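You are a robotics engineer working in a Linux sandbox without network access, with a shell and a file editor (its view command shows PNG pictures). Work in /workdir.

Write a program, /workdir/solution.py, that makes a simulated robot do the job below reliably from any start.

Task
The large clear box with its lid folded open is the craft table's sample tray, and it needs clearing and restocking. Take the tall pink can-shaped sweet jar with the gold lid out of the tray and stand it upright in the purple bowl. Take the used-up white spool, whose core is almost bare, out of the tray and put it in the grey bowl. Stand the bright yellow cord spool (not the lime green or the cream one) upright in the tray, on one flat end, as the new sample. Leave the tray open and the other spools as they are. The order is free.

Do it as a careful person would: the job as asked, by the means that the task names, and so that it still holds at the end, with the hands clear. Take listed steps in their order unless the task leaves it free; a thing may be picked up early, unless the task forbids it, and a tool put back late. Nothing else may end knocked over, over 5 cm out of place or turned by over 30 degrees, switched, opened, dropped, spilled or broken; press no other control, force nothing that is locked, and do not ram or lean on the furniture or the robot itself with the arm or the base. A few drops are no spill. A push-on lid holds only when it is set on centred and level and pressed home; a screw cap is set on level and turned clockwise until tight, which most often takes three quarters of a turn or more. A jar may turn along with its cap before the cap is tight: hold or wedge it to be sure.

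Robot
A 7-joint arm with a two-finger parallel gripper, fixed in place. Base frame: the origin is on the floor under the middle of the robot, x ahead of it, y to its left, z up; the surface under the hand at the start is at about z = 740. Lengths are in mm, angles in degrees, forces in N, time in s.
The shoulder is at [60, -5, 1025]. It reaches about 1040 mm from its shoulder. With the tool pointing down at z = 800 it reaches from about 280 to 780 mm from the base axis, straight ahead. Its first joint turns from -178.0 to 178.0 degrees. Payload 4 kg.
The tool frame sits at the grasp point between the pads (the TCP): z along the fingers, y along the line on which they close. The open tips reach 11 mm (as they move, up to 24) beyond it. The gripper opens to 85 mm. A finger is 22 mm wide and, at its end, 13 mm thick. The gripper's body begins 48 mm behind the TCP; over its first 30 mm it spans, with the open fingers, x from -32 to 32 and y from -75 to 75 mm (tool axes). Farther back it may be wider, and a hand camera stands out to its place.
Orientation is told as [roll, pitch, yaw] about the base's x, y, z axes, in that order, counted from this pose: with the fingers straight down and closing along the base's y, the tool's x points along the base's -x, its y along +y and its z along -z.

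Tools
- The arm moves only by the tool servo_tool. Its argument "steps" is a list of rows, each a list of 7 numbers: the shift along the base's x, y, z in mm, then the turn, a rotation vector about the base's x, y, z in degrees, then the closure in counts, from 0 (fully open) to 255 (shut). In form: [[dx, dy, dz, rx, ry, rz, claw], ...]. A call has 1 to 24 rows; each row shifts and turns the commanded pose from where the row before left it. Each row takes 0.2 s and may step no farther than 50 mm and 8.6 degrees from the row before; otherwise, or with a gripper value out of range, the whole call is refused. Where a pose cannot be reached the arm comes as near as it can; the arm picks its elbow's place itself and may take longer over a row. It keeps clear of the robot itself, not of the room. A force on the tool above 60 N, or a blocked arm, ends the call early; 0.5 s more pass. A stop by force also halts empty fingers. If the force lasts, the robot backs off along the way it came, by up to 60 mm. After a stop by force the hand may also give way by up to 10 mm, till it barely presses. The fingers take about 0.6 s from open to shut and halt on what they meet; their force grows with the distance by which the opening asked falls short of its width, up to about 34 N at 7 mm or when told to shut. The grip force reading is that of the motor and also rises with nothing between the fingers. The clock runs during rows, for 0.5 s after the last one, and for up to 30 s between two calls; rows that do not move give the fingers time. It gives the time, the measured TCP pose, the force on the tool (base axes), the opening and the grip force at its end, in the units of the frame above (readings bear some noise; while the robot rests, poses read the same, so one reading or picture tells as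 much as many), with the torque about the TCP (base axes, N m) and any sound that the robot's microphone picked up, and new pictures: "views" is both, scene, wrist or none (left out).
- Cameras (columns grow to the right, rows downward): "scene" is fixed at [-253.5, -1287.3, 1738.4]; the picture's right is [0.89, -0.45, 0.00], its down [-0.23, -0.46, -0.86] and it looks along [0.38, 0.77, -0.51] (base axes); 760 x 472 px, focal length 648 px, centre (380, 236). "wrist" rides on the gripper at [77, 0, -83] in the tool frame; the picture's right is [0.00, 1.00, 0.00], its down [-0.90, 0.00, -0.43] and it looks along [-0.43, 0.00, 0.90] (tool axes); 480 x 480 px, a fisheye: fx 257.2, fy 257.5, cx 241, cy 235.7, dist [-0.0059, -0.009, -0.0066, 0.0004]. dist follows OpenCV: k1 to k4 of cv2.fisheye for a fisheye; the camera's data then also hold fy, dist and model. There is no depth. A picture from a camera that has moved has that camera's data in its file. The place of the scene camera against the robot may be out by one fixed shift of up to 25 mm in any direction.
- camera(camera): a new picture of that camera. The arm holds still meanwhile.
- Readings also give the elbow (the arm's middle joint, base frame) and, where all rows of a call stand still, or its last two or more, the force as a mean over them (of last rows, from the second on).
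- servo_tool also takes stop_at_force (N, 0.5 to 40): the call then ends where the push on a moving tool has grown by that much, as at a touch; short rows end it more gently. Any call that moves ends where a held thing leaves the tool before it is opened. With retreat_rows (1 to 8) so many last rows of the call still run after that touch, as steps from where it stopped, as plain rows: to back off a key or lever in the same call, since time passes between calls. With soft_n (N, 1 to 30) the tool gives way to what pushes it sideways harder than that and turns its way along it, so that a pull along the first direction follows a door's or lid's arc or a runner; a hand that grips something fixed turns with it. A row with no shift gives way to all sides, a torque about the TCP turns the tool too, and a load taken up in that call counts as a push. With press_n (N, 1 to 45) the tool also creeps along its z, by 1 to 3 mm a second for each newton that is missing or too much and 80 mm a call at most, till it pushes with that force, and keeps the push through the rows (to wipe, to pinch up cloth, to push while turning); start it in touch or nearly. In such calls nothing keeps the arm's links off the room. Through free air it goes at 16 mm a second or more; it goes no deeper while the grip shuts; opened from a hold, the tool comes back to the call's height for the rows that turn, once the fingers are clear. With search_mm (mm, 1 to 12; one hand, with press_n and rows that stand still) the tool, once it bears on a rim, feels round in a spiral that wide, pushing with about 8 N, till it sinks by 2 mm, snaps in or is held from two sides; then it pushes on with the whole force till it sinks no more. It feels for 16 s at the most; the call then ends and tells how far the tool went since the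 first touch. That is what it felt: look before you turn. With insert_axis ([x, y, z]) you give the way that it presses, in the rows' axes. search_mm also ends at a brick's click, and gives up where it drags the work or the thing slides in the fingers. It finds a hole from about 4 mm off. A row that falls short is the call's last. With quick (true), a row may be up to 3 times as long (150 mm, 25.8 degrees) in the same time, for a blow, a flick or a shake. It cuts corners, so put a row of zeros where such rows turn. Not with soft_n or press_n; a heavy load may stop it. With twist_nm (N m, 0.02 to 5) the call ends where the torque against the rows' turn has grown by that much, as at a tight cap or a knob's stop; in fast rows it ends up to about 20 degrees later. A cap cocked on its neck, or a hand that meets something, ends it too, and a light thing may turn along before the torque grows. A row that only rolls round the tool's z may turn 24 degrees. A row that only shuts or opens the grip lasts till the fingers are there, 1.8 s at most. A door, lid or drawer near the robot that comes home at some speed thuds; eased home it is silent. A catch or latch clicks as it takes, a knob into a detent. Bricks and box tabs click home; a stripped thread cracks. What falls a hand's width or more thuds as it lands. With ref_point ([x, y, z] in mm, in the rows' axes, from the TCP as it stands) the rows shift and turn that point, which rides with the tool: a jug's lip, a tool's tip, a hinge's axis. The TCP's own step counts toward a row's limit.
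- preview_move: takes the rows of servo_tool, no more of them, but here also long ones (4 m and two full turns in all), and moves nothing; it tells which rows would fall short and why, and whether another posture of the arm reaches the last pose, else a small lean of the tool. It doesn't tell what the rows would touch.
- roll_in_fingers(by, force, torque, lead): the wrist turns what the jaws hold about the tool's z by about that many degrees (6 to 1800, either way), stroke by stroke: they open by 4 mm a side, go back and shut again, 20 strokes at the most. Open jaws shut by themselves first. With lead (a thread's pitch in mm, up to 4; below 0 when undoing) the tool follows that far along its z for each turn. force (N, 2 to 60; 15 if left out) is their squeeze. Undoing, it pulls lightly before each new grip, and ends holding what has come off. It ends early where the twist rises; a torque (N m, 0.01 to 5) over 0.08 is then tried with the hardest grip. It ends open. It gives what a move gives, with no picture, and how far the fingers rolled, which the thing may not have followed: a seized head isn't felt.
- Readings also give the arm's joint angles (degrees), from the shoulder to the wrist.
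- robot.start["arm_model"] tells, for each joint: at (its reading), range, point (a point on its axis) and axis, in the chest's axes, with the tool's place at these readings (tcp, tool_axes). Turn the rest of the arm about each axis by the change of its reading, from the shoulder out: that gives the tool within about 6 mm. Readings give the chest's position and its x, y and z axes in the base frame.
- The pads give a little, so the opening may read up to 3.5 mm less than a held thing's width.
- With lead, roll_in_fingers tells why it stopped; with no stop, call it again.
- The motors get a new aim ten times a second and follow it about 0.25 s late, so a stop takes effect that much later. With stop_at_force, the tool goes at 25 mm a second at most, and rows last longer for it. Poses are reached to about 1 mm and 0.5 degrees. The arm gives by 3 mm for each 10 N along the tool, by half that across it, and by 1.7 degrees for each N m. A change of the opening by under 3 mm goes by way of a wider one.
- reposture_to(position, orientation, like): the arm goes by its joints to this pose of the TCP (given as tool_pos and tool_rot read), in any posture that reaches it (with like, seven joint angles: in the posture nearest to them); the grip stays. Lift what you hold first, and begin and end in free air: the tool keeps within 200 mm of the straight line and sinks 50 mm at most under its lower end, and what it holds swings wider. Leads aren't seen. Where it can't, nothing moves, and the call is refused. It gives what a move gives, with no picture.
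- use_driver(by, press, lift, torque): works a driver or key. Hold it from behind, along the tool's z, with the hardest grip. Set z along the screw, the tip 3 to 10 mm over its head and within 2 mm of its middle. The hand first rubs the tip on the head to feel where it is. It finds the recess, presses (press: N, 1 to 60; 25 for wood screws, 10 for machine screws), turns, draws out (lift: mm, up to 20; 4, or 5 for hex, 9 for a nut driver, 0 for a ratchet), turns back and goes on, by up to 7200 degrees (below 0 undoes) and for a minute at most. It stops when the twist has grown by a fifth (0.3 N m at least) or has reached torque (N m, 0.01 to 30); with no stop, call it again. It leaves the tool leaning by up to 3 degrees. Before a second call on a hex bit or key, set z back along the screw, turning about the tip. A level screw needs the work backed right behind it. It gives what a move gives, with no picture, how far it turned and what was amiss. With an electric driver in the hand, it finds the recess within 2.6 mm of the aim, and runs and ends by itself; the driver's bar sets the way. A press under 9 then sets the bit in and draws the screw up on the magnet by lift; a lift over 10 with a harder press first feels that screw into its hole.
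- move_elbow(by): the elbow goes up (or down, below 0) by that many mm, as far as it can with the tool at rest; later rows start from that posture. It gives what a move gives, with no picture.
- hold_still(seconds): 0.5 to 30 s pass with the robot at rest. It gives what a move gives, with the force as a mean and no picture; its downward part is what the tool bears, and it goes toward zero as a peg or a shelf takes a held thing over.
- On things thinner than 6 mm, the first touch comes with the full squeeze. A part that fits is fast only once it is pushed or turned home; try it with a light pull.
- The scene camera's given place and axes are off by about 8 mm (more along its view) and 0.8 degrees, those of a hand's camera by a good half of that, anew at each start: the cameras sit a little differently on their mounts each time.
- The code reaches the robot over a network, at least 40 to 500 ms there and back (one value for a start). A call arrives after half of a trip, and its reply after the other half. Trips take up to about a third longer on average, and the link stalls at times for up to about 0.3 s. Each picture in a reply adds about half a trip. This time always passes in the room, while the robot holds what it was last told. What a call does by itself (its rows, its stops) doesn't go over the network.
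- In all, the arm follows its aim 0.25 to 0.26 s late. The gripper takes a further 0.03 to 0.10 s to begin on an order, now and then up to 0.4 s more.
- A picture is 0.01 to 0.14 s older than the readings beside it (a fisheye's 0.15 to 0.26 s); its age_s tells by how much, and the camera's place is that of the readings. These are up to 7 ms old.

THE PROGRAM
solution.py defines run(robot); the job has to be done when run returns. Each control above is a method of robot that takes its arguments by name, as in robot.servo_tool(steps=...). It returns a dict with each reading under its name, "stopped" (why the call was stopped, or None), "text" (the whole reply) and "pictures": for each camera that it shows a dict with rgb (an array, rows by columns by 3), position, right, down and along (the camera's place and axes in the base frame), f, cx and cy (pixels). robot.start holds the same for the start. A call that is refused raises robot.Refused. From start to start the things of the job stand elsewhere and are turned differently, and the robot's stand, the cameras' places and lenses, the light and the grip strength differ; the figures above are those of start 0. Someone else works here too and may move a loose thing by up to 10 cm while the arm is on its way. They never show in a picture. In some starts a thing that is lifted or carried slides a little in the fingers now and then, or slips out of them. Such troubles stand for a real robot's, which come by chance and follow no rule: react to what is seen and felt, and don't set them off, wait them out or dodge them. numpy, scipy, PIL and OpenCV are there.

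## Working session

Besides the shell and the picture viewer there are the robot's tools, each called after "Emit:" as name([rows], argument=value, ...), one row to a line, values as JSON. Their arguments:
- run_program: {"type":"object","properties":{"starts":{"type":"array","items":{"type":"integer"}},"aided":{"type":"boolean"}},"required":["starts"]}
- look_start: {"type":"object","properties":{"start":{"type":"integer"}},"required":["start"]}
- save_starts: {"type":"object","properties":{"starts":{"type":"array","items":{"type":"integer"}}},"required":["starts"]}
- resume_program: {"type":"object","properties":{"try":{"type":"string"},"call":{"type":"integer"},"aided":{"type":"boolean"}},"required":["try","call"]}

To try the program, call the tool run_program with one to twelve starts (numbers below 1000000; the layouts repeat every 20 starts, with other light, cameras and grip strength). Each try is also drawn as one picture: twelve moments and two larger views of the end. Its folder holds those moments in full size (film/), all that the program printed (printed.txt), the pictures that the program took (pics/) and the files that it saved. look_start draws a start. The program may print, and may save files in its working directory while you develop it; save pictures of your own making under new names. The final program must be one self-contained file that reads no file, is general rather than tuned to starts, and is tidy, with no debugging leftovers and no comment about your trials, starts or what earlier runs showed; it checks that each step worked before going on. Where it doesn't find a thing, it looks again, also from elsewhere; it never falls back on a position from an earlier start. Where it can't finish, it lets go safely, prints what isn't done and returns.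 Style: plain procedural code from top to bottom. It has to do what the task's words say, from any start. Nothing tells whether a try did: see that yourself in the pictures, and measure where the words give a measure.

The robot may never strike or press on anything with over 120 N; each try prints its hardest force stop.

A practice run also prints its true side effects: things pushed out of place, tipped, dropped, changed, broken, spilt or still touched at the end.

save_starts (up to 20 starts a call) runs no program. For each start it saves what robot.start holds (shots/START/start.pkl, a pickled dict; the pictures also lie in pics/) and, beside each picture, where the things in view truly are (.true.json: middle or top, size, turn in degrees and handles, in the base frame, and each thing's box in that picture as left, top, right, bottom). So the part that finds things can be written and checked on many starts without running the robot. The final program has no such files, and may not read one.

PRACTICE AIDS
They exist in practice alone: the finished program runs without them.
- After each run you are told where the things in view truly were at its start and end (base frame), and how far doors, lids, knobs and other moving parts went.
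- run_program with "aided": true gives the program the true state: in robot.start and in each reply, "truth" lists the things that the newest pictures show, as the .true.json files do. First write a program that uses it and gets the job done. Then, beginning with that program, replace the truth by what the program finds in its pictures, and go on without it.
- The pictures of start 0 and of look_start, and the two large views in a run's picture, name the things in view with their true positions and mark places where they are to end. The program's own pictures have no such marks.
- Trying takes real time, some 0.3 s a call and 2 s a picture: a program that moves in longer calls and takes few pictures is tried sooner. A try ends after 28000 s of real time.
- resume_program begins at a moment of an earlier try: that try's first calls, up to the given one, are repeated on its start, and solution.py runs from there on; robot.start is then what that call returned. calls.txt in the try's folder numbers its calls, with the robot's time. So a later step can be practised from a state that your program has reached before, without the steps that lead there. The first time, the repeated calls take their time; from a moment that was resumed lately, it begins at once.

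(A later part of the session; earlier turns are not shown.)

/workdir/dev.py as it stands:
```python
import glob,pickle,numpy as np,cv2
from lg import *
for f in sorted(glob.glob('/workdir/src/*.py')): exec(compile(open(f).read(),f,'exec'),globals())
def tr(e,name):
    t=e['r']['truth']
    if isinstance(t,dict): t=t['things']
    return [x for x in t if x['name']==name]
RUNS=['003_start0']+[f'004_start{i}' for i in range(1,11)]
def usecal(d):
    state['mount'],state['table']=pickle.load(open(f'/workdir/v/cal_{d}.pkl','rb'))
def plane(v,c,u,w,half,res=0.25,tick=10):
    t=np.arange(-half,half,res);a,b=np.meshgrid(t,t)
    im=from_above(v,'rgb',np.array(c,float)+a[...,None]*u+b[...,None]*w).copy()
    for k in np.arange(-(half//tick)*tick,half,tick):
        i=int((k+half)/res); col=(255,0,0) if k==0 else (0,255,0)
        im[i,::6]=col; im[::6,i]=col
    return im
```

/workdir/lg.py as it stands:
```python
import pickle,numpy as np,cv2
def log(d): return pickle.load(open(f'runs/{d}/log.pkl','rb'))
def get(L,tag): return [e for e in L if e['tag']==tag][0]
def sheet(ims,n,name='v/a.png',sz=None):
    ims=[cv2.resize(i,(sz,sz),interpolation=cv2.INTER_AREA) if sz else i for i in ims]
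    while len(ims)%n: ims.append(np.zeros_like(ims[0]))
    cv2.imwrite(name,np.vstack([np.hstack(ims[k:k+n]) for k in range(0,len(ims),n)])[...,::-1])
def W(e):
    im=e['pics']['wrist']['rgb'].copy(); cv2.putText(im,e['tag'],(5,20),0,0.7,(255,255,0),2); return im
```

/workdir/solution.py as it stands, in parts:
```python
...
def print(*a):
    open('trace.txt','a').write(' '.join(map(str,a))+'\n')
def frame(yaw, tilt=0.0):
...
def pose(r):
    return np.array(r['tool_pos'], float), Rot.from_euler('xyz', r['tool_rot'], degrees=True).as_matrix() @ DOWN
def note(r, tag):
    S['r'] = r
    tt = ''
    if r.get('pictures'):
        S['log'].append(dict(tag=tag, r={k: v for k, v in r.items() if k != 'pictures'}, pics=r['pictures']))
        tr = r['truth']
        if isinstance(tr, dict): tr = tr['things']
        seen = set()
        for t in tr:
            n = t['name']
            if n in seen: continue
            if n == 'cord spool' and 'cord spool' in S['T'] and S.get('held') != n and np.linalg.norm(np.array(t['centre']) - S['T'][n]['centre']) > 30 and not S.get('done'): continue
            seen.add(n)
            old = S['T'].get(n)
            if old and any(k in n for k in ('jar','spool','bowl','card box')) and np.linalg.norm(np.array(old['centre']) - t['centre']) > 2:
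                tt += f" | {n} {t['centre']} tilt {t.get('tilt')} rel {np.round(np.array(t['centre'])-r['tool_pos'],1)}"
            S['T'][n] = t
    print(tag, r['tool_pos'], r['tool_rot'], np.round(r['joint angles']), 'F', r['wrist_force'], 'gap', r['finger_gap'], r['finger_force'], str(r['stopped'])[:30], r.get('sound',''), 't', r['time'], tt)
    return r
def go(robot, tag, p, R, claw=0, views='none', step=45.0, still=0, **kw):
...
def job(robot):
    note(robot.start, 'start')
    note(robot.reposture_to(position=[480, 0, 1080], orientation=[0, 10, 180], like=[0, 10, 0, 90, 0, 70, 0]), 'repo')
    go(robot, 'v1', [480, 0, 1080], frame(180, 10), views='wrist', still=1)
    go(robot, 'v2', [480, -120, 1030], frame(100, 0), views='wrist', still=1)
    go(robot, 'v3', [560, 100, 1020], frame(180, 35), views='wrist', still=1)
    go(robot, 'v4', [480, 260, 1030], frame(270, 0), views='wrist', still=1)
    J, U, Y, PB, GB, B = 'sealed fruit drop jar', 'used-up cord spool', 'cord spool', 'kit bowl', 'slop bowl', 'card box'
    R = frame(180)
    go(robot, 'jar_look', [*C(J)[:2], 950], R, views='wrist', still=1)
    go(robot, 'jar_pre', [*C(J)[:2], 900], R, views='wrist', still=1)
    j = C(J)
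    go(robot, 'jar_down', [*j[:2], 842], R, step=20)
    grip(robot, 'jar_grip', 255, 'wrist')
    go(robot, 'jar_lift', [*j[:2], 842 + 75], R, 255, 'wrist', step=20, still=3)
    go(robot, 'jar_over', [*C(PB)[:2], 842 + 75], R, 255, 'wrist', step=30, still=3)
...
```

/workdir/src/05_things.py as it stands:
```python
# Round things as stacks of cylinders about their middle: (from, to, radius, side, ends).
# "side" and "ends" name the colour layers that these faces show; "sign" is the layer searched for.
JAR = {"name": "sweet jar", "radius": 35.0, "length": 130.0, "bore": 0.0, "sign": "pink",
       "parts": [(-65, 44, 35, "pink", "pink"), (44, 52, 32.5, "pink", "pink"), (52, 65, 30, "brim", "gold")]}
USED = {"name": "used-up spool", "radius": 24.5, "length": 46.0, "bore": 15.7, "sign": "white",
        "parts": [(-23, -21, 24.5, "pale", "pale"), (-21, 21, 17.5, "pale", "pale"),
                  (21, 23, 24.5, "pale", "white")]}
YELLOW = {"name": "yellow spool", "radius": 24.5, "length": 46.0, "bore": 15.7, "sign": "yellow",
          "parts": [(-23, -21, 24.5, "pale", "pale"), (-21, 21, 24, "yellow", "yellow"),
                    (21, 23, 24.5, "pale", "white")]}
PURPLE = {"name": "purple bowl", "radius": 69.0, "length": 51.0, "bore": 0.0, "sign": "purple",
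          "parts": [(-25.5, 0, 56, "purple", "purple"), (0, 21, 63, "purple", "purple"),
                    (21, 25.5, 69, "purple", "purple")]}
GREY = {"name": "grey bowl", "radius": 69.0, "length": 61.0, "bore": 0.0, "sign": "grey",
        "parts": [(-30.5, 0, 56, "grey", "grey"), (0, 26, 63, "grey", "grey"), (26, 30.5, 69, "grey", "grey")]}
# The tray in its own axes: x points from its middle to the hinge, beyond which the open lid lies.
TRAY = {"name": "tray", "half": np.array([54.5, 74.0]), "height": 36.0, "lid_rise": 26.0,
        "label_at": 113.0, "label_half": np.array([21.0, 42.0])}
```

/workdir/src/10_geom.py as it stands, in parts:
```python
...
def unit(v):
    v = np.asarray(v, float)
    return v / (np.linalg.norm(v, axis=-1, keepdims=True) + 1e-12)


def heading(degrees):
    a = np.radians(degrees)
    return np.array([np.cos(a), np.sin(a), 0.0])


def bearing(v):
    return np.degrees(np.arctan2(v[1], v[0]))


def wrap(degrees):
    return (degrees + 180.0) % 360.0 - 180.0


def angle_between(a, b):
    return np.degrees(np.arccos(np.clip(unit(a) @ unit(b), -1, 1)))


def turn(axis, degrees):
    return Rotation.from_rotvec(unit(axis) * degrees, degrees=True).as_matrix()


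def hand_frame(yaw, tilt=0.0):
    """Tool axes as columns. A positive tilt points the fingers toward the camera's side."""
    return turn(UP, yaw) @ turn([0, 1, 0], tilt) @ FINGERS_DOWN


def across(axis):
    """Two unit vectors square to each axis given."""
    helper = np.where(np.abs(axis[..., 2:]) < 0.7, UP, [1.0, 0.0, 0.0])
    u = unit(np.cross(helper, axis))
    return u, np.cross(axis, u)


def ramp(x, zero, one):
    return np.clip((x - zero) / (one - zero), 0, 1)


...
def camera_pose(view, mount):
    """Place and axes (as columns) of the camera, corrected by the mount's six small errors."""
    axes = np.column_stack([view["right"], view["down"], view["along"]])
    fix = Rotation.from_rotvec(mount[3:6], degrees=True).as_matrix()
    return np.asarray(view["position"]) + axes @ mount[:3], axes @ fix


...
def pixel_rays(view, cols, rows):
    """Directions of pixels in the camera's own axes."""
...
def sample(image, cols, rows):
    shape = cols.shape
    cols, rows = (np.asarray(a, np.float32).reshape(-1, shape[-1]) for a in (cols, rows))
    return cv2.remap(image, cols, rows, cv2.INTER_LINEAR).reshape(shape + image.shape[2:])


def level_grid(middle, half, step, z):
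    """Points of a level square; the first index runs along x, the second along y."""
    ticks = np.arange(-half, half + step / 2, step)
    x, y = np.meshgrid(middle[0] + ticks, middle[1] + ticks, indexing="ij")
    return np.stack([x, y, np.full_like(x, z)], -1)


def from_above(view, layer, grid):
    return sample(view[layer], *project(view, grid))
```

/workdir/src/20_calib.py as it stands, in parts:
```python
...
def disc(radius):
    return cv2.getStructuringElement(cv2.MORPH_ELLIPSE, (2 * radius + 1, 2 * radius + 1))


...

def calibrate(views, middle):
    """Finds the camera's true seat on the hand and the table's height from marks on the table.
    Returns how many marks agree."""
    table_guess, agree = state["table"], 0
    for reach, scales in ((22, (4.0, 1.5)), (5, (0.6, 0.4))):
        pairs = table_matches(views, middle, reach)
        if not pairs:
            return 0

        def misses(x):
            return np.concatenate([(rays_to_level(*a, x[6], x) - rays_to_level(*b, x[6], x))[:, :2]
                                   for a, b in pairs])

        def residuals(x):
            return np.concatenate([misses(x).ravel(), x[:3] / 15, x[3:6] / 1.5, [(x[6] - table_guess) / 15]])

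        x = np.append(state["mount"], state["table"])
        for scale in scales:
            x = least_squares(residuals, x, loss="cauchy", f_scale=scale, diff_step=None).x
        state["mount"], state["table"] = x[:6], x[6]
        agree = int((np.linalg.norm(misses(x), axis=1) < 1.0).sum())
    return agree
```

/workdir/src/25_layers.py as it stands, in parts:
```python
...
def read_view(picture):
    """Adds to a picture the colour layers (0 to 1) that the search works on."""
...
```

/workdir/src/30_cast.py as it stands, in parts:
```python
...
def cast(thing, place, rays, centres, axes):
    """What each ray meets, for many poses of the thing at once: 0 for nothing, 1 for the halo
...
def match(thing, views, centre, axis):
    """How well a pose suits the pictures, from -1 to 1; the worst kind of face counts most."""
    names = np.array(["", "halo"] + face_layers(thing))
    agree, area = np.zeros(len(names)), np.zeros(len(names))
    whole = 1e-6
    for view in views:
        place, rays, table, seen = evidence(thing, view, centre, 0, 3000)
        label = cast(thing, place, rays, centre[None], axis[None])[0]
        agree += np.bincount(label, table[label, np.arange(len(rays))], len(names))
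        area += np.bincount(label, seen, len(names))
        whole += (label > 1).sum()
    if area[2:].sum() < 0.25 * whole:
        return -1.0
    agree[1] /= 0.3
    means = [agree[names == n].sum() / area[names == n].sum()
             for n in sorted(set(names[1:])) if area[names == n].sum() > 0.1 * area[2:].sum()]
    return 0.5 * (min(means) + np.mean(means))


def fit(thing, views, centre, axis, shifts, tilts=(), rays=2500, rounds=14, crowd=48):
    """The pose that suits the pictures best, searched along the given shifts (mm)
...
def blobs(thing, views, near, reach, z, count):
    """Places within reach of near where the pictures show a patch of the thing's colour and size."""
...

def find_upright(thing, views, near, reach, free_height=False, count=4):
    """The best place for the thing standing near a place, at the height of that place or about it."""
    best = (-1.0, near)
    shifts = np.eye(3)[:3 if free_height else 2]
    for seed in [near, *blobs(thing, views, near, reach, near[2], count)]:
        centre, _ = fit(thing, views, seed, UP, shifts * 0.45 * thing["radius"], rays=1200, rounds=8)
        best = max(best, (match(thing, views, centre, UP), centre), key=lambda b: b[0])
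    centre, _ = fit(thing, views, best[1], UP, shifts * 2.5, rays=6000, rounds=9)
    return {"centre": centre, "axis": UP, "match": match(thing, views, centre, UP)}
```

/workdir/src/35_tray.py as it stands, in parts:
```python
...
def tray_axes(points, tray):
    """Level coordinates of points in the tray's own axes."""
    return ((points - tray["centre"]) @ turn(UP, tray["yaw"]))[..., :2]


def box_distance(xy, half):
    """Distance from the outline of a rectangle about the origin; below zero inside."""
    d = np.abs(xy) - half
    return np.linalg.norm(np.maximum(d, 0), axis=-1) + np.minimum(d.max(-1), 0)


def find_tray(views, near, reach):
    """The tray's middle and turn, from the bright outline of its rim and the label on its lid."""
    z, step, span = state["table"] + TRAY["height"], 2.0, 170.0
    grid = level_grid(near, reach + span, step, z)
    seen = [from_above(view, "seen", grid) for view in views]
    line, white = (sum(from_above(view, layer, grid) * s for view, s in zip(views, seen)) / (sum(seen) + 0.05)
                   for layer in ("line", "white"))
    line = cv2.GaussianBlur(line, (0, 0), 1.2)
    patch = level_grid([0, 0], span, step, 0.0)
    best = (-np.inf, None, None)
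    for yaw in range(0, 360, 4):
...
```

```bash
cd /workdir; cat > src/00_head.py <<'E'
"""Clears the sample tray and restocks it.

The hand camera is first calibrated on marks on the table. Each thing is then found by fitting a
model of its shape to the pictures, gripped where the hand has most room, carried low, set down by
touch and looked at again. A thing that was moved or has slipped is found anew and, if it fell
over, stood up again. Lengths are in mm, angles in degrees.
"""
import itertools

import cv2
import numpy as np
from scipy.ndimage import distance_transform_edt, map_coordinates
from scipy.optimize import least_squares
from scipy.spatial.transform import Rotation

UP = np.array([0.0, 0.0, 1.0])
FINGERS_DOWN = np.diag([-1.0, 1.0, -1.0])
WIDEST = 85.0           # the gripper's full opening
HALO = 6.0              # the band beside a thing that should not show its colour
GOOD_MATCH = 0.5        # the least score at which a thing counts as found
CARRY_GAP = 15.0        # the room kept under a carried thing
TRAVEL_GAP = 22.0       # the room kept under the empty hand
MAP_HALF, MAP_STEP = 840.0, 6.0

# What is known of the robot and the table; filled in as the job goes on.
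state = {}
E
python3 - <<'E'
s=open('/workdir/src/05_things.py').read()
s='''
# Round things as stacks of cylinders about their middle: (from, to, radius, side, ends).
# "side" and "ends" name the colour layers that these faces show; "sign" is the layer searched for.
# "depths" are the distances below the top at which a standing thing may be gripped, the best first.
JAR = {"name": "sweet jar", "radius": 35.0, "length": 130.0, "bore": 0.0, "sign": "pink",
       "depths": (36, 29), "must_stand": True,
       "parts": [(-65, 44, 35, "pink", "pink"), (44, 52, 32.5, "pink", "pink"), (52, 65, 30, "brim", "gold")]}
USED = {"name": "used-up spool", "radius": 24.5, "length": 46.0, "bore": 15.7, "sign": "white",
        "depths": (9, 4), "must_stand": False,
        "parts": [(-23, -21, 24.5, "pale", "pale"), (-21, 21, 17.5, "pale", "pale"),
                  (21, 23, 24.5, "pale", "white")]}
YELLOW = {"name": "yellow spool", "radius": 24.5, "length": 46.0, "bore": 15.7, "sign": "yellow",
          "depths": (15, 12, 7), "must_stand": True,
          "parts": [(-23, -21, 24.5, "pale", "pale"), (-21, 21, 24, "yellow", "yellow"),
                    (21, 23, 24.5, "pale", "white")]}
'''+s[s.index('PURPLE ='):]
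s=s.replace('"sign": "purple",','"sign": "purple", "floor": 4.0,').replace('"sign": "grey",','"sign": "grey", "floor": 4.0,').replace('"height": 36.0, "lid_rise": 26.0,','"length": 36.0, "floor": 2.0, "lid_rise": 26.0,')
s+='''JOBS = ((JAR, PURPLE), (USED, GREY), (YELLOW, TRAY))

'''
open('/workdir/src/05_things.py','w').write(s+'\n')
s=open('/workdir/src/35_tray.py').read().replace('TRAY["height"]','TRAY["length"]')
s=s.replace('''    return {"centre": fine[1] - UP * TRAY["length"] / 2, "yaw": wrap(fine[2]), "match": best[0], "rim": fine[0]}''','''    return {"centre": fine[1] - UP * TRAY["length"] / 2, "yaw": wrap(fine[2]), "match": min(best[0], 4 * fine[0])}''')
open('/workdir/src/35_tray.py','w').write(s)
s=open('/workdir/src/30_cast.py').read()
s=s[:s.index('def find_upright')]+'''def scored(thing, views, centre, axis):
    return {"centre": centre, "axis": axis, "match": match(thing, views, centre, axis)}


def best_of(poses):
    return max(poses, key=lambda pose: pose["match"])


def find_standing(thing, views, seeds, free_height):
    """The best pose of the thing standing upright at or near one of the seeds."""
    shifts = np.eye(3)[:3 if free_height else 2]
    rough = best_of(scored(thing, views, *fit(thing, views, seed, UP, shifts * 0.45 * thing["radius"],
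                                              rays=1200, rounds=8)) for seed in seeds)
    return scored(thing, views, *fit(thing, views, rough["centre"], UP, shifts * 2.5, rays=6000, rounds=9))


def refine_leaning(thing, views, pose, spread=8.0):
    centre, axis = fit(thing, views, pose["centre"], pose["axis"], np.eye(3) * 0.4 * spread,
                       np.array(across(pose["axis"])) * spread, rays=3500, rounds=14, crowd=60)
    return scored(thing, views, centre, axis)


def find_leaning(thing, views, seeds):
    """The best pose of the thing lying or leaning at or near one of the seeds."""
    axes = [turn(heading(way), lean) @ UP for lean in (40, 85) for way in range(0, 360, 45)]
    rough = [scored(thing, views, *fit(thing, views, seed, axis, np.eye(3) * 0.35 * thing["radius"],
                                       np.array(across(axis)) * 15, rays=700, rounds=7, crowd=35))
             for seed in seeds for axis in axes]
    rough.sort(key=lambda pose: -pose["match"])
    return best_of(refine_leaning(thing, views, pose) for pose in rough[:3])


def find_thing(thing, views, near, reach):
    """The thing's pose within reach of a place, however it stands or lies, or None."""
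    levels = {round(near[2]), round(state["table"] + thing["radius"])}
    seeds = [seed for z in sorted(levels) for seed in blobs(thing, views, near, reach, z, 3 + int(reach / 150))]
    if thing is USED:
        seeds = [seed for seed in seeds if map_value("clutter", seed[None])[0] < state["table"] + 20]
    if not seeds:
        return None
    pose = find_standing(thing, views, seeds, True)
    leaning = refine_leaning(thing, views, pose)
    if max(pose["match"], leaning["match"]) < 0.7:
        leaning = best_of([leaning, find_leaning(thing, views, seeds)])
    if leaning["match"] > pose["match"] + 0.05 and angle_between(leaning["axis"], UP) > 8:
        pose = leaning
    if thing is not JAR and pose["axis"][2] < 0:
        pose["axis"] = -pose["axis"]
    return pose if pose["match"] > GOOD_MATCH else None


def find_goal(goal, views, near, reach):
    """The pose of a bowl or of the tray within reach of a place, or None."""
    if goal is TRAY:
        pose = find_tray(views, near, reach)
    else:
        near = np.append(near[:2], state["table"] + goal["length"] / 2)
        pose = find_standing(goal, views, [near, *blobs(goal, views, near, reach, near[2], 5)], False)
    return pose if pose["match"] > GOOD_MATCH else None


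def hide(view, thing, pose):
    """A copy of the view in which the thing's own pixels count as unseen."""
    place, axes = camera_pose(view, state["mount"])
    rows, cols = np.indices(view["seen"].shape)
    rays = (pixel_rays(view, cols.ravel(), rows.ravel()) @ axes.T).astype(np.float32)
    label = cast(thing, place, rays, pose["centre"][None], pose["axis"][None])[0]
    covered = ((label > 1) & (rays @ (pose["centre"] - place) > 0)).reshape(rows.shape).astype(np.uint8)
    return dict(view, seen=view["seen"] * (cv2.dilate(covered, disc(4)) == 0))
'''
open('/workdir/src/30_cast.py','w').write(s)
E
cat > src/40_map.py <<'E'
# ---------------------------------------------------------------- what stands on the table

def map_value(name, points):
    index = (points[..., :2] - state["middle"][:2] + MAP_HALF) / MAP_STEP
    return map_coordinates(state[name], np.moveaxis(index, -1, 0), order=1, mode="nearest")


def map_clutter(views):
    """Maps how high things may stand: space is free where some picture shows the table top
    or a sheet of paper behind it."""
    grid = level_grid(state["middle"], MAP_HALF, MAP_STEP, state["table"])
    floors = []
    for view in views:
        seen = from_above(view, "seen", grid) > 0.99
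        paper = cv2.morphologyEx((from_above(view, "white", grid) > 0.5).astype(np.uint8), cv2.MORPH_CLOSE, disc(2))
        paper = cv2.morphologyEx(paper, cv2.MORPH_OPEN, disc(5)) > 0
        floor = ((from_above(view, "blue", grid) > 0.5) | paper).astype(np.uint8)
        floors.append((cv2.morphologyEx(floor, cv2.MORPH_CLOSE, np.ones((2, 2), np.uint8)) > 0) & seen)
    solid = np.ones(grid.shape[:2], bool)
    state["clutter"] = np.full(grid.shape[:2], state["table"])
    for rise in range(0, 140, 10):
        solid = cv2.dilate(solid.astype(np.uint8), disc(1)) > 0
        for view, floor in zip(views, floors):
            place = camera_pose(view, state["mount"])[0]
            stretch = (place[2] - state["table"]) / (place[2] - state["table"] - rise)
            index = (place + (grid - place) * stretch - grid[0, 0]) / MAP_STEP
            solid &= sample(floor.astype(np.float32), index[..., 1], index[..., 0]) < 0.9
        state["clutter"][solid] = state["table"] + rise + 10
    state["bare"] = np.max([from_above(view, "blue", grid) * from_above(view, "seen", grid) for view in views], 0)


def unmap(thing, pose):
    """Takes a thing with a model of its own out of the clutter map."""
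    grid = level_grid(state["middle"], MAP_HALF, MAP_STEP, 0.0)
    if thing is TRAY:
        inside = box_distance(tray_axes(grid, pose) - [TRAY["half"][0], 0], TRAY["half"] * [2, 1]) < 25
        level = state["table"]
    else:
        inside = np.linalg.norm(grid[..., :2] - pose["centre"][:2], axis=-1) < thing["radius"] + 45
        level = pose["centre"][2] - thing["length"] / 2
        level = level if level > state["table"] + 20 else state["table"]
    state["clutter"][inside] = np.minimum(state["clutter"][inside], level)
    if level == state["table"]:
        state["bare"][inside & (level_distance(grid, pose["centre"]) < 50)] = 1.0


def level_distance(a, b):
    return np.linalg.norm((a - b)[..., :2], axis=-1)


def find_neighbours(views, pose):
    """The middles of the other spools that stand at the yellow one's level, by their white rings."""
    grid = level_grid(pose["centre"], 130, 1.0, pose["centre"][2] + YELLOW["length"] / 2)
    radius = np.linalg.norm(level_grid([0, 0], 26, 1.0, 0.0), axis=-1)
    ring, bore = np.abs(radius - (YELLOW["radius"] + YELLOW["bore"]) / 2) < 3.5, np.abs(radius - 12) < 2.5
    pattern = (ring / ring.sum() - bore / bore.sum()).astype(np.float32)
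    score = np.min([cv2.filter2D(from_above(view, "white", grid), -1, pattern) for view in views], 0)
    peaks = (score > 0.5) & (score == cv2.dilate(score, disc(20))) & (level_distance(grid, pose["centre"]) > 40)
    return grid[peaks] - UP * YELLOW["length"] / 2


def cylinder_top(thing, pose, grid):
    """The height of a round thing over each point of a grid, taken generously."""
    axis, radius = pose["axis"], thing["radius"]
    top = np.full(grid.shape[:2], -np.inf)
    lean = np.hypot(axis[0], axis[1])
    end = thing["length"] / 2 - 0.5 * radius * lean
    for along in np.linspace(-end, end, 2 if lean < 0.05 else 12):
        centre = pose["centre"] + along * axis
        inside = level_distance(grid, centre) < radius
        top[inside] = np.maximum(top[inside], centre[2] + radius * lean)
    return top


def heights(grid, without=None):
    """The height of whatever stands at each point of a grid."""
    table, poses = state["table"], state["poses"]
    top = map_value("clutter", grid)
    for centre in state["neighbours"]:
        top = np.maximum(top, cylinder_top(YELLOW, {"centre": centre, "axis": UP}, grid))
    for thing, goal in JOBS:
        if thing is not without and thing["name"] in poses:
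            top = np.maximum(top, cylinder_top(thing, poses[thing["name"]], grid))
        if goal["name"] not in poses:
            continue
        if goal is TRAY:
            xy, half = tray_axes(grid, poses["tray"]), TRAY["half"]
            wall = np.where(np.abs(box_distance(xy, half)) < 2, TRAY["length"], 0)
            lid = np.where(box_distance(xy - [2 * half[0] + 2, 0], half) < 2,
                           TRAY["length"] + TRAY["lid_rise"] * (0.25 + 0.75 * ramp(xy[..., 0], half[0], 3 * half[0])), 0)
            top = np.maximum(top, table + np.maximum(wall, lid))
        else:
            out = level_distance(grid, poses[goal["name"]]["centre"]) / goal["radius"]
            top = np.maximum(top, table + goal["length"] * ramp(out, 0.72, 0.95) * (out < 1.02))
    return top


def room_near(centre, without):
    """Returns a function that tells how far points near a place are from anything solid."""
    step, half = 2.5, 190.0
    grid = level_grid(centre, half, step, 0.0)
    levels = state["table"] + np.arange(0, 190, step)
    distance = distance_transform_edt(levels > heights(grid, without)[..., None] + step / 2) * step
    distance = np.where(distance > 0, distance - step / 4, (levels - heights(grid, without)[..., None]).clip(-8, 0))
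    corner = grid[0, 0] + UP * state["table"]
    return lambda points: map_coordinates(distance, np.moveaxis((points - corner) / step, -1, 0),
                                          order=1, mode="nearest")
E
cat > src/50_plan.py <<'E'
# ---------------------------------------------------------------- planning

def box_points(x, y, z, spacing):
    """Points on the faces of a box."""
    ticks = [np.linspace(low, high, int(np.ceil((high - low) / spacing)) + 1) for low, high in (x, y, z)]
    points = np.stack(np.meshgrid(*ticks, indexing="ij"), -1)
    on_face = np.ones(points.shape[:3], bool)
    on_face[1:-1, 1:-1, 1:-1] = False
    return points[on_face]


def tip_reach(opening):
    """How far the fingertips reach beyond the grasp point; they swing forward as they close."""
    return np.sqrt(57.0 ** 2 - (opening / 2 - 5) ** 2) - 32


def hand_points(opening):
    """Points on the fingers, their links, the gripper's body and the camera, in tool axes."""
    inner, tip = opening / 2, tip_reach(opening)
    finger = np.concatenate([box_points((-11, 11), (inner, inner + 13), (tip - 36, tip), 4.5),
                             box_points((-15, 15), (inner, inner + 31), (-48, tip - 38), 7)])
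    return np.concatenate([finger, finger * [1, -1, 1],
                           box_points((-32, 32), (-45, 45), (-78, -48), 11),
                           box_points((-18, 18), (-inner - 32, inner + 32), (-78, -48), 14),
                           box_points((-68, 45), (-42, 42), (-130, -80), 20),
                           box_points((55, 100), (-22, 22), (-110, -68), 12),
                           box_points((-47, 100), (-47, 47), (-190, -135), 28)])


def thing_points(thing, centre, axis):
    u, v = across(axis)
    around = np.linspace(0, 2 * np.pi, 32, endpoint=False)[:, None]
    ring = thing["radius"] * (np.cos(around) * u + np.sin(around) * v)
    return np.concatenate([centre + h * thing["length"] * axis + k * ring
                           for h in np.linspace(-0.5, 0.5, 7) for k in ((1, 0.5) if abs(h) == 0.5 else (1,))])


def distance_to_thing(thing, pose, points):
    along = (points - pose["centre"]) @ pose["axis"]
    out = np.linalg.norm(points - pose["centre"] - along[:, None] * pose["axis"], axis=1)
    return box_distance(np.column_stack([out, along]), [thing["radius"], thing["length"] / 2])


def angles_of(position, frame):
    """Roll, pitch and yaw, with the yaw counted so that the wrist stays off its stop."""
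    roll, pitch, yaw = Rotation.from_matrix(frame @ FINGERS_DOWN).as_euler("xyz", degrees=True)
    easy = easy_yaw(position)
    return np.array([roll, pitch, easy + wrap(yaw - easy)])


def easy_yaw(position):
    """The yaw at which the last joint stands in the middle of its range."""
    return 180 + bearing(position - state["shoulder"])


def wrist_turn(position, frame):
    return abs(angles_of(position, frame)[2] - easy_yaw(position))


def in_reach(position, frame):
    upper, fore, hand = state["links"]
    wrist = position - hand * frame[:, 2] - state["shoulder"]
    span = np.linalg.norm(wrist)
    bend = np.degrees(np.arccos(np.clip((span ** 2 - upper ** 2 - fore ** 2) / (2 * upper * fore), -1, 1)))
    if not 22 < bend < 142.5 or np.hypot(wrist[0], wrist[1]) < 110 or wrist_turn(position, frame) > 158:
        return False
    dip = np.degrees(np.arccos((span ** 2 + fore ** 2 - upper ** 2) / (2 * span * fore)))
    return angle_between(turn(np.cross(UP, wrist), dip) @ wrist, frame[:, 2]) < 110


def between(start, end, step, swing=7.5):
    """Poses from start to end, without the first, at most step mm and swing degrees apart."""
    a, b = angles_of(*start), angles_of(*end)
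    count = int(max(1, np.ceil(np.linalg.norm(end[0] - start[0]) / step),
                    np.ceil((np.linalg.norm((b - a)[1:]) + abs(b - a)[0]) / swing)))
    return [(start[0] + (end[0] - start[0]) * s,
             Rotation.from_euler("xyz", a + (b - a) * s, degrees=True).as_matrix() @ FINGERS_DOWN)
            for s in np.arange(1, count + 1) / count]


def route(start, end, opening, load=None):
    """Poses from start to end, or to just above it, that pass over everything on the table.
    With a load the way keeps low, so that a slip ends in a short fall. None if out of reach."""
    points = hand_points(opening)
    if load:
        points = np.concatenate([points, thing_points(load["thing"], load["centre"], load["axis"])])
    poses = [start] + between(start, end, 8.0, 2.0)
    places = np.array([position for position, _ in poses])
    step = 2.5
    grid = level_grid((start[0] + end[0]) / 2, level_distance(start[0], end[0]) / 2 + 250, step, 0.0)
    top = heights(grid, load and load["thing"]).astype(np.float32)
    tight, wide = cv2.dilate(top, disc(1)), cv2.dilate(top, disc(4))
    need = np.zeros(len(poses))
    for i, (position, frame) in enumerate(poses):
        spread = points @ frame.T
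        index = np.rint((spread + position - grid[0, 0])[:, :2] / step).astype(int)
        under = tight if load and level_distance(position, start[0]) < 30 else wide
        need[i] = (under[index[:, 0], index[:, 1]] - spread[:, 2]).max() + (CARRY_GAP if load else TRAVEL_GAP)
    need[-1] = max(need[-1], end[0][2])
    if not load:
        need = np.maximum(need, places[:, 2])
    apart = np.abs(np.subtract.outer(*[np.arange(len(poses))] * 2))
    need = (need - 4.5 * np.maximum(apart - 1, 0)).max(1)
    need = np.maximum(need, start[0][2] - 10.0 * apart[0])
    way = [(np.append(position[:2], z), frame) for (position, frame), z in zip(poses, need)]
    if not all(in_reach(*pose) for pose in way[3::3] + way[-1:]):
        return None
    rise = between(start, way[0], 25.0) + [way[0]] if way[0][0][2] > start[0][2] + 1 else []
    return rise + way[3:-1:3] + way[-1:] + (between(way[-1], end, 25.0) if not load else [])


def opening_for(thing):
    return min(WIDEST, 2 * thing["radius"] + 16)


def setting_upright(axis):
    """The least turn that makes an axis point up."""
    return turn(np.cross(axis, UP), angle_between(axis, UP))


def plan_grasp(thing, pose):
    """The tool's pose for gripping the thing: in reach, with room for the hand,
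    and such that the hand need not lean far to stand the thing up. None if there is none."""
    room = room_near(pose["centre"], thing)
    wide, shut = hand_points(opening_for(thing)), hand_points(2 * thing["radius"])
    palm = wide[wide[:, 2] <= -48]
    lean = angle_between(pose["axis"], UP)
    axes = [pose["axis"], -pose["axis"]] if thing is YELLOW and lean > 60 else [pose["axis"]]
    if lean < 8:
        yaws, tilts, lifts = range(0, 360, 6), (0, 12, 24, 30, 35, 40), (0,)
    else:
        yaws, tilts, lifts = bearing(pose["axis"]) + np.array([0, 180]), range(-55, 56, 5), (0, 4, 8)
    depths = thing["depths"] if lean < 50 else (65, 52, 42, 36, 30, 24) if thing is JAR else (23,)
    best = (np.inf, None)
    for axis, yaw, tilt in itertools.product(axes, yaws, tilts):
        frame = hand_frame(yaw, tilt)
        later = angle_between((setting_upright(axis) @ frame)[:, 2], -UP) if thing["must_stand"] else abs(tilt)
        for (rank, depth), lift in itertools.product(enumerate(depths), lifts):
            position = pose["centre"] + axis * (thing["length"] / 2 - depth) + UP * lift
            cost = (0.6 * rank + 0.25 * lift + 0.03 * abs(tilt) + 0.03 * later + 0.25 * max(later - 50, 0)
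                    + 0.01 * wrist_turn(position, frame))
            if cost - 9 > best[0] or not (in_reach(position, frame) and in_reach(position + 60 * UP, frame)):
                continue
            if distance_to_thing(thing, pose, position + palm @ frame.T).min() < 4:
                continue
            free = room(position + np.concatenate([wide, shut]) @ frame.T).min()
            cost += 3 * max(3 - free, 0) - min(free, 9)
            if free > 0 and cost < best[0]:
                best = (cost, (position, frame), axis)
    return best[1] and {"pose": best[1], "axis": best[2]}


def plan_set_down(load, foot, frames, lean_cost=0.0):
    """The way to just above a place, and the tool's pose with the load resting there.
    Of the given tool frames, each at any yaw, the one with most room is taken. None if there is none."""
    thing, start = load["thing"], state["aim"]
    room = room_near(foot, thing)
    hand, body = hand_points(opening_for(thing)), thing_points(thing, load["centre"], load["axis"])
    options = []
    for (rank, level), yaw in itertools.product(enumerate(frames), range(0, 360, 10)):
        frame = turn(UP, yaw) @ level
        position = foot - frame @ load["centre"] * [1, 1, 0] - UP * (body @ frame.T)[:, 2].min()
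        if not in_reach(position, frame):
            continue
        free = room(position + hand @ frame.T).min()
        swing = abs(angles_of(position, frame)[2] - angles_of(*start)[2])
        if free > 0:
            options.append((3 * rank + 0.015 * swing + 0.005 * wrist_turn(position, frame) - min(free, 10)
                            + lean_cost * abs(wrap(bearing(frame @ load["axis"]) - easy_yaw(position) + 180)),
                            position, frame))
    for _, position, frame in sorted(options, key=lambda option: option[0])[:12]:
        way = route(start, (position, frame), state["reading"]["finger_gap"], load)
        if way:
            return {"way": way, "rest": (position, frame)}
    return None


def free_spots(thing, near):
    """Places on the bare table with room all round, in easy reach, the nearest first."""
    step = 10.0
    grid = level_grid(near, 400, step, state["table"])
    taken = (heights(grid, thing) > state["table"] + 12) | (map_value("bare", grid) < 0.3)
    room = distance_transform_edt(np.pad(~taken, 1))[1:-1, 1:-1] * step
    out = level_distance(grid, state["shoulder"])
    cost = level_distance(grid, near) + 4 * np.maximum(110 - room, 0) + 2 * np.maximum(370 - out, 0)
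    cost[(room < thing["length"] / 2 + 20) | (out > 680)] = np.inf
    spots = []
    while len(spots) < 4 and np.isfinite(cost.min()):
        spots.append(grid[np.unravel_index(cost.argmin(), cost.shape)])
        cost[level_distance(grid, spots[-1]) < 70] = np.inf
    return spots
E
cat > src/60_move.py <<'E'
# ---------------------------------------------------------------- moving

def measured():
    reading = state["reading"]
    frame = Rotation.from_euler("xyz", reading["tool_rot"], degrees=True).as_matrix() @ FINGERS_DOWN
    return np.array(reading["tool_pos"], float), frame


def follow(robot, poses, opening, look=False, **options):
    """Takes the tool through the poses. True if it got to the last one.
    With look, it comes to rest there and state["view"] is the new picture."""
    closure = int(round(255 * (1 - opening / WIDEST)))
    rows, (position, frame) = [], state["aim"]
    for to, to_frame in poses + poses[-1:] * look:
        shift, swing = to - position, Rotation.from_matrix(to_frame @ frame.T).as_rotvec(degrees=True)
        parts = int(max(np.linalg.norm(shift) / 49, np.linalg.norm(swing) / 8.5)) + 1
        rows += [[*(shift / parts).tolist(), *(swing / parts).tolist(), closure]] * parts
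        position, frame = to, to_frame
    state["opening"] = opening
    for first in range(0, len(rows), 24):
        shown = look and first + 24 >= len(rows)
        state["reading"] = robot.servo_tool(steps=rows[first:first + 24], views="wrist" if shown else "none", **options)
        if state["reading"]["stopped"]:
            break
    if state["reading"]["stopped"] or np.linalg.norm(measured()[0] - position) > 8:
        state["aim"] = measured()
        return False
    state["aim"] = (position, frame)
    if look:
        state["view"] = read_view(state["reading"]["pictures"]["wrist"])
    return True


def shift(robot, by, opening, step=25.0, **options):
    position, frame = state["aim"]
    return follow(robot, between((position, frame), (position + by, frame), step), opening, **options)


def set_fingers(robot, opening):
    follow(robot, [state["aim"]] * 3, opening)


def holding():
    return state["opening"] == 0 and state["reading"]["finger_gap"] > 20


def reposture(robot, position, frame):
    """Swings the empty hand to a pose high over the table, with the elbow up."""
    height = state["table"] + 260
    if state["aim"][0][2] < height - 5:
        inward = unit((state["shoulder"] - state["aim"][0]) * [1, 1, 0])
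        far = max(level_distance(state["aim"][0], state["shoulder"]) - 700, 0)
        shift(robot, UP * min(70, height - state["aim"][0][2]), state["opening"])
        shift(robot, UP * (height - state["aim"][0][2]) + inward * far, state["opening"], step=40.0)
    position = np.append(position[:2], max(position[2], height))
    roll, pitch, yaw = angles_of(position, frame)
    like = [easy_yaw(position) - 180, 20, 0, 100, 0, 60, yaw - easy_yaw(position)]
    try:
        state["reading"] = robot.reposture_to(position=position.tolist(), like=[float(a) for a in like],
                                              orientation=[float(roll), float(pitch), float(wrap(yaw))])
    except robot.Refused:
        return
    state["aim"] = measured()


def travel(robot, position, frame, opening):
    """Takes the empty hand to a pose and takes a picture there. True if it got there."""
    way = route(state["aim"], (position, frame), WIDEST if opening != state["opening"] else opening)
    if way and opening > state["opening"]:
        follow(robot, way[:len(way) // 2 + 1], state["opening"])
        way = way[len(way) // 2:]
    if way and follow(robot, way, opening, look=True):
        return True
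    reposture(robot, position, frame)
    way = route(state["aim"], (position, frame), opening)
    return bool(way) and follow(robot, way, opening, look=True)


def viewpoint(target, side, height):
    """A pose of the tool from which the camera has a place in clear view, from a little to one side."""
    out = unit((target - state["shoulder"]) * [1, 1, 0])
    far = ramp(level_distance(target, state["shoulder"]), 420, 760)
    frame = hand_frame(easy_yaw(target), 36 * far)
    position = target + side * np.cross(UP, out) - out * (15 + 150 * far)
    position[2] = state["table"] + height
    for _ in range(40):
        if in_reach(position, frame):
            break
        position += out * (10 if far < 0.5 else -10)
    return position, frame


def look_at(robot, target, height=195.0, side=55.0):
    """Two pictures of a place, from left and right."""
    if np.dot(np.cross(UP, target - state["shoulder"]), state["aim"][0] - target) < 0:
        side = -side
    if abs(state["reading"]["joint angles"][2]) > 60:
        reposture(robot, *viewpoint(target, side, height))
    return [state["view"] for s in (side, -side) if travel(robot, *viewpoint(target, s, height), WIDEST)]
E
cat > src/70_job.py <<'E'
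# ---------------------------------------------------------------- the job

def begin(robot):
    model = robot.start["arm_model"]
    shoulder, elbow, wrist, tool = (np.array(p) for p in (*model["point"][1::2], model["tcp"]))
    state.clear()
    state.update(reading=robot.start, opening=WIDEST, mount=np.zeros(6), table=740.0, poses={}, neighbours=[],
                 shoulder=np.array(robot.start["chest position"]) + model["point"][0] * np.array([1, 1, 0]),
                 links=[np.linalg.norm(b - a) for a, b in ((shoulder, elbow), (elbow, wrist), (wrist, tool))])
    state["aim"] = measured()
    state["middle"] = state["shoulder"] + [470, 0, 0]


def sweep(robot, aside=0.0):
    """Pictures of the whole table in front of the robot, from high up and with the hand turned every way."""
    views = []
    for ahead, left, height, yaw, tilt in ((-40, -190, 300, 100, 0), (-50, 0, 340, 180, 8),
                                           (40, 60, 280, 180, 36), (-40, 280, 300, 265, 0)):
        position = np.append(state["middle"][:2] + [ahead, left + aside], state["table"] + height)
        frame = hand_frame(yaw, tilt)
        if not views:
            reposture(robot, position, frame)
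        if follow(robot, between(state["aim"], (position, frame), 45.0), WIDEST, look=True):
            views.append(state["view"])
    return views


def survey(robot):
    """Calibrates the camera, finds everything the job names and maps the rest."""
    poses, middle = state["poses"], state["middle"]
    views = [read_view(robot.start["pictures"]["wrist"])]
    calibrated = False
    for aside in (0.0, -130.0, 130.0):
        new = sweep(robot, aside)
        views += new
        calibrated = calibrated or calibrate(views, middle) > 80
        map_clutter(views)
        for goal in (TRAY, PURPLE, GREY):
            remember(goal, poses.get(goal["name"]) or find_goal(goal, new, middle, 450 if goal is TRAY else 750))
        if "tray" in poses:
            unmap(TRAY, poses["tray"])
            for thing in (JAR, USED):
                near = np.append(poses["tray"]["centre"][:2], state["table"] + thing["length"] / 2)
                remember(thing, poses.get(thing["name"]) or find_thing(thing, new, near, 120))
        near = np.append(middle[:2], state["table"] + 1.5 * YELLOW["length"])
        remember(YELLOW, poses.get(YELLOW["name"]) or find_thing(YELLOW, new, near, 650))
        if calibrated and len(poses) == 2 * len(JOBS):
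            break
    for thing in (JAR, USED, YELLOW, PURPLE, GREY):
        if thing["name"] in poses:
            unmap(thing, poses[thing["name"]])


def remember(thing, pose):
    if pose:
        state["poses"][thing["name"]] = pose
    return pose


def study(robot, thing):
    """Finds a thing from close by: first where it was last seen, then from higher up, then anywhere.
    Returns the pictures in which it was found, or None."""
    near = state["poses"][thing["name"]]["centre"]
    find = find_thing if "depths" in thing else find_goal
    for stage in ("close", "close", "high", "all", "all"):
        if stage != "close":
            views = look_at(robot, near, 330.0, 110.0) if stage == "high" else sweep(robot)
            rough = views and find(thing, views, near, 400 if stage == "high" else 800)
            if not remember(thing, rough):
                continue
            near = rough["centre"]
        views = look_at(robot, near)
        pose = len(views) == 2 and find(thing, views, near, 170)
        if remember(thing, pose):
            if level_distance(pose["centre"], near) < 70:
                return views
            near = pose["centre"]
    return None


def has_moved(thing, pose):
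    """How far the newest picture shows the thing from where it was (infinite if it is not near there).
    Its pose is brought up to date."""
    views = [state["view"]]
    now = scored(thing, views, *fit(thing, views, pose["centre"], pose["axis"], np.eye(3)[:2] * 4, rays=6000, rounds=10))
    if now["match"] < GOOD_MATCH - 0.1:
        return np.inf
    remember(thing, now)
    return level_distance(now["centre"], pose["centre"])


def pick(robot, thing):
    """Grips the thing where it was just seen. Returns how it sits in the tool's axes, or None."""
    pose = state["poses"][thing["name"]]
    grasp = plan_grasp(thing, pose)
    if not grasp:
        return None
    (position, frame), opening = grasp["pose"], opening_for(thing)
    top = thing_points(thing, pose["centre"], pose["axis"])[:, 2].max()
    hover = np.append(position[:2], top + TRAVEL_GAP - (hand_points(opening) @ frame.T)[:, 2].min())
    if not travel(robot, hover, frame, opening) or has_moved(thing, pose) > 5:
        return None
    position = position + state["poses"][thing["name"]]["centre"] - pose["centre"]
    pose = state["poses"][thing["name"]]
    for target in (position + UP * (hover[2] - position[2] - 12), position):
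        if not shift(robot, target - measured()[0] * [1, 1, 1], opening, step=5.0, stop_at_force=5,
                     look=target is position):
            return None
    if has_moved(thing, pose) > 7:
        return None
    set_fingers(robot, 0)
    widths = [2 * part[2] for part in thing["parts"]]
    if not min(widths) - 5 < state["reading"]["finger_gap"] < max(widths) + 4:
        set_fingers(robot, opening)
        return None
    position, frame = measured()
    return {"thing": thing, "centre": frame.T @ (pose["centre"] - position) * [1, 0, 1],
            "axis": unit(frame.T @ grasp["axis"] * [1, 0, 1])}


def held_pose(load):
    position, frame = measured()
    return {"centre": position + frame @ load["centre"], "axis": frame @ load["axis"]}


def check_load(load):
    """Brings up to date how the load sits in the fingers, where the newest picture shows it has slid."""
    thing, views, (position, frame) = load["thing"], [state["view"]], measured()
    was = scored(thing, views, **held_pose(load))
    now = scored(thing, views, *fit(thing, views, was["centre"], was["axis"], frame.T[[0, 2]] * 6, frame[:, 1] * 10))
    if now["match"] > max(GOOD_MATCH, was["match"] + 0.12):
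        load.update(centre=frame.T @ (now["centre"] - position), axis=frame.T @ now["axis"])


def set_down_frames(load):
    """The ways to hold the tool for setting the load down, apart from its yaw, the best first."""
    frame = state["aim"][1]
    if not load["thing"]["must_stand"]:
        return [turn(frame[:, 1], lean) @ frame for lean in (0, 15, -15, 30, -30)]
    axis = frame @ load["axis"]
    return [frame if angle_between(axis, UP) < 4 else setting_upright(axis) @ frame]


def lower_and_release(robot, load, rest):
    """Lowers the load until it touches and lets go. False, still holding it, if it met something on the way."""
    thing = load["thing"]
    shift(robot, rest - 8 * UP - measured()[0], 0, step=5.0, stop_at_force=3)
    remember(thing, held_pose(load))
    if holding() and measured()[0][2] > rest[2] + 24:
        shift(robot, 20 * UP, 0)
        return False
    if holding():
        set_fingers(robot, opening_for(thing))
    return True


def place(robot, load, goal):
    """Carries the load to the goal, checks that the goal is still under it, and sets it down there.
    Returns False if the load is still in the hand."""
    thing, seen_here = load["thing"], False
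    for _ in range(7):
        target = state["poses"][goal["name"]]
        foot = np.append(target["centre"][:2], state["table"] + goal["floor"])
        plan = plan_set_down(load, foot, set_down_frames(load))
        if not plan:
            return False
        position, frame = plan["rest"]
        if seen_here and level_distance(position, measured()[0]) < 6 and np.allclose(frame, state["aim"][1], atol=0.03):
            if lower_and_release(robot, load, position):
                return True
            seen_here = False
            continue
        clear = UP * max(goal["length"] + CARRY_GAP - (plan["way"][-1][0][2] - position[2]) - goal["floor"], 0)
        way = route(state["aim"], (plan["way"][-1][0] + clear, frame), state["reading"]["finger_gap"], load)
        arrived = follow(robot, way or plan["way"], 0, look=True)
        for rise in (0, 70, 70):
            if arrived and rise:
                arrived = shift(robot, rise * UP, 0, look=True)
            remember(thing, held_pose(load))
            if not holding():
                return True
            if not arrived:
                break
            check_load(load)
            found = find_goal(goal, [hide(state["view"], thing, held_pose(load))], target["centre"], 130 + rise)
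            seen_here = bool(remember(goal, found)) and not rise
            if found:
                break
        else:
            return False
    return False


def put_aside(robot, load):
    """Sets the load down on the bare table: standing if the hand can do that,
    else turned so that it is easier to stand up next time. False if it is still in the hand."""
    thing = load["thing"]
    spots = free_spots(thing, held_pose(load)["centre"])
    for stand, spot in itertools.product((True, False), spots):
        for _ in range(3):
            frames = set_down_frames(load) if stand else [state["aim"][1]]
            plan = plan_set_down(load, spot, frames, 0.0 if stand else 0.1)
            if not plan:
                break
            arrived = follow(robot, plan["way"], 0, look=True)
            remember(thing, held_pose(load))
            if not holding():
                return True
            if not arrived:
                break
            before = load["axis"]
            check_load(load)
            if (not stand or angle_between(before, load["axis"]) < 8) and lower_and_release(robot, load, plan["rest"][0]):
                return True
    return False


def let_go(robot):
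    """Lowers what the hand still holds onto whatever is under it, and opens."""
    if holding():
        shift(robot, UP * (state["table"] - state["aim"][0][2]), 0, step=5.0, stop_at_force=3)
        set_fingers(robot, min(WIDEST, state["reading"]["finger_gap"] + 14))


def is_in(thing, goal):
    """Whether the thing, as last seen, rests on the goal's floor, and stands upright if it has to."""
    pose, target = state["poses"][thing["name"]], state["poses"][goal["name"]]
    lowest = thing_points(thing, pose["centre"], pose["axis"])[:, 2].min()
    if goal is TRAY:
        inside = box_distance(tray_axes(pose["centre"], target), TRAY["half"]) < -0.7 * thing["radius"]
    else:
        inside = level_distance(pose["centre"], target["centre"]) < goal["radius"] - thing["radius"]
    stands = angle_between(pose["axis"], UP) < 8 or not thing["must_stand"]
    return inside and stands and lowest < state["table"] + 18


def move_into(robot, thing, goal):
    """Gets one thing to its goal. True once the pictures show it there."""
    for tries_left in range(9, -1, -1):
        views = study(robot, thing)
        if not views:
            return False
        pose, target = state["poses"][thing["name"]], state["poses"][goal["name"]]
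        if level_distance(pose["centre"], target["centre"]) < 260:
            hidden = [hide(view, thing, pose) for view in views]
            found = remember(goal, find_goal(goal, hidden, target["centre"], 170))
            if not found and is_in(thing, goal) and not study(robot, goal):
                return False
            if is_in(thing, goal):
                return True
        if not tries_left:
            break
        if thing is YELLOW and pose["centre"][2] > state["table"] + YELLOW["length"]:
            state["neighbours"] = list(find_neighbours(views, pose))
        load = pick(robot, thing)
        if load and not (place(robot, load, goal) or put_aside(robot, load)):
            let_go(robot)
    return False


def run(robot):
    begin(robot)
    survey(robot)
    left = []
    for thing, goal in JOBS:
        missing = [part["name"] for part in (thing, goal) if part["name"] not in state["poses"]]
        if missing:
            left.append(f"the {' and the '.join(missing)} could not be found")
        elif not move_into(robot, thing, goal):
            left.append(f"the {thing['name']} is not in the {goal['name']} as asked")
    let_go(robot)
    shift(robot, UP * max(state["table"] + 220 - state["aim"][0][2], 0), state["opening"])
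    print("Not done: " + "; ".join(left) + "." if left else "Done: the tray is cleared and restocked.")
E
cat > debug_tail.py <<'E'


# ======== development only ========
import pickle, time, traceback
_LOG = []
_T = {}
def _say(*a):
    open('trace.txt', 'a').write(' '.join(map(str, a)) + '\n')
def _short(x):
    if isinstance(x, dict):
        if 'rgb' in x: return 'view'
        if 'parts' in x or 'half' in x: return x['name']
        return '{' + ' '.join(f'{k}={_short(v)}' for k, v in x.items() if k != 'way') + '}'
    if isinstance(x, np.ndarray):
        if x.shape == (3, 3): return 'rpy' + str(np.round(Rotation.from_matrix(x @ FINGERS_DOWN).as_euler('xyz', degrees=True)).astype(int).tolist())
        return str(np.round(x, 2 if np.abs(x).max(initial=0) <= 1 else 1).tolist()).replace(' ', '')
    if isinstance(x, (list, tuple)): return '(' + ','.join(_short(v) for v in x[:8]) + ')'
    if isinstance(x, (float, np.floating)): return f'{x:.2f}'
    return '' if isinstance(x, _Proxy) else str(x)
def _wrap(name):
    f = globals()[name]
    def g(*a, **k):
        t = time.process_time(); r = f(*a, **k)
        extra = ''
        if name == 'calibrate': extra = _short(state['mount']) + _short(state['table'])
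        if name == 'check_load': extra = _short(a[0])
        _say(f'  {name}', ' '.join(_short(x) for x in a if isinstance(x, dict) and 'name' in x), '->', _short(r), extra, f'[{time.process_time() - t:.1f}s]')
        return r
    globals()[name] = g
for _n in _WRAP if '_WRAP' in globals() else ('calibrate', 'find_thing', 'find_goal', 'has_moved', 'plan_grasp', 'plan_set_down', 'pick', 'place', 'put_aside', 'check_load', 'find_neighbours', 'is_in', 'free_spots', 'move_into', 'restore'):
    if _n in globals(): _wrap(_n)
class _Proxy:
    def __init__(s, robot): s._r = robot; s.start = robot.start; s.Refused = robot.Refused; s.n = 0; s._note('start', {}, robot.start)
    def _note(s, name, k, r):
        tt = ''
        tr = r.get('truth') or []
        if isinstance(tr, dict): tr = tr['things']
        seen = set()
        for t in tr:
            n = t['name']
            if n not in ('sealed fruit drop jar', 'used-up cord spool', 'cord spool', 'kit bowl', 'slop bowl', 'card box') or n in seen: continue
            seen.add(n)
            now = (t['centre'], t.get('tilt'))
            if n not in _T or np.linalg.norm(np.subtract(_T[n][0], now[0])) > 1.5 or abs(_T[n][1] - now[1]) > 3:
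                tt += f" | {n.replace('sealed fruit drop ', '').replace(' cord spool', '')} {np.array(t['centre']).astype(int).tolist()} tilt {t.get('tilt')}"
                _T[n] = now
        if r.get('pictures'): _LOG.append(dict(tag=str(s.n), r={a: b for a, b in r.items() if a != 'pictures'}, pics=r['pictures'], mount=np.array(state.get('mount', np.zeros(6))), table=state.get('table', 740.)))
        _say(s.n, name[:5], len(k.get('steps', [])), 'P' if r.get('pictures') else '-', f"t{r['time']}", np.round(r['tool_pos'], 1).tolist(), np.round(r['tool_rot']).astype(int).tolist(), 'j3', round(r['joint angles'][2]), 'j7', round(r['joint angles'][6]), 'Fz', r['wrist_force'][2], 'gap', r['finger_gap'], str(r['stopped'] or '')[:60], r.get('sound', ''), tt)
    def __getattr__(s, name):
        def f(**k):
            try: r = getattr(s._r, name)(**k)
            except s.Refused as e:
                s.n += 1; _say(s.n, name, 'REFUSED', e); raise
            s.n += 1; s._note(name, k, r); return r
        return f
_run = run
def run(robot):
    try: (_TEST if '_TEST' in globals() else _run)(_Proxy(robot))
    except Exception:
        _say(traceback.format_exc()); raise
    finally: pickle.dump(_LOG, open('log.pkl', 'wb'))
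E
cat > build.sh <<'E'
#!/bin/bash
# build.sh [final | extra files...]
cd /workdir
python3 - "$@" <<'P'
import sys,glob
parts=[open(f).read().strip('\n') for f in sorted(glob.glob('src/*.py'))]
s=parts[0]+'\n\n'+'\n\n\n'.join(parts[1:])+'\n'
if sys.argv[1:]!=['final']:
    s+=open('debug_tail.py').read()+''.join(open(f).read() for f in sys.argv[1:])
open('solution.py','w').write(s)
compile(s,'solution.py','exec')
P
E
chmod +x build.sh; ./build.sh
cat >> dev.py <<'E'
class _R: start=pickle.load(open('/workdir/shots/0/start.pkl','rb'))
begin(_R)
E
cat > t_map.py <<'E'
from dev import *
import time
o=[]
for d in ['004_start7','004_start1']:
    L=log(d);begin(_R);usecal(d);print(state['links'],state['shoulder'])
    views=[read_view(get(L,t)['pics']['wrist']) for t in ['start','v1','v2','v3','v4']]
    t=time.time();map_clutter(views);print(time.time()-t)
    new=views[1:];poses=state['poses'];middle=state['middle']
    for goal in (TRAY,PURPLE,GREY): print(remember(goal,find_goal(goal,new,middle,450 if goal is TRAY else 750)),time.time()-t)
    unmap(TRAY,poses['tray'])
    for thing in (JAR,USED): print(remember(thing,find_thing(thing,new,np.append(poses["tray"]["centre"][:2], state["table"] + thing["length"] / 2),120)),time.time()-t)
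    print(remember(YELLOW,find_thing(YELLOW,new,np.append(middle[:2],state['table']+69),650)),time.time()-t)
    for thing in (JAR, USED, YELLOW, PURPLE, GREY):
        if thing['name'] in poses: unmap(thing,poses[thing['name']])
    g=level_grid([550,50],700,1.75,740)
    h=heights(g)
    o.append(cv2.applyColorMap(np.clip((h-740)*1.8,0,255).astype(np.uint8),cv2.COLORMAP_JET)[...,::-1])
sheet(o,2)
E
python3 t_map.py
```

```text
Traceback (most recent call last):
  File "/workdir/t_map.py", line 5, in <module>
    L=log(d);begin(_R);usecal(d);print(state['links'],state['shoulder'])
                   ^^
NameError: name '_R' is not defined
```

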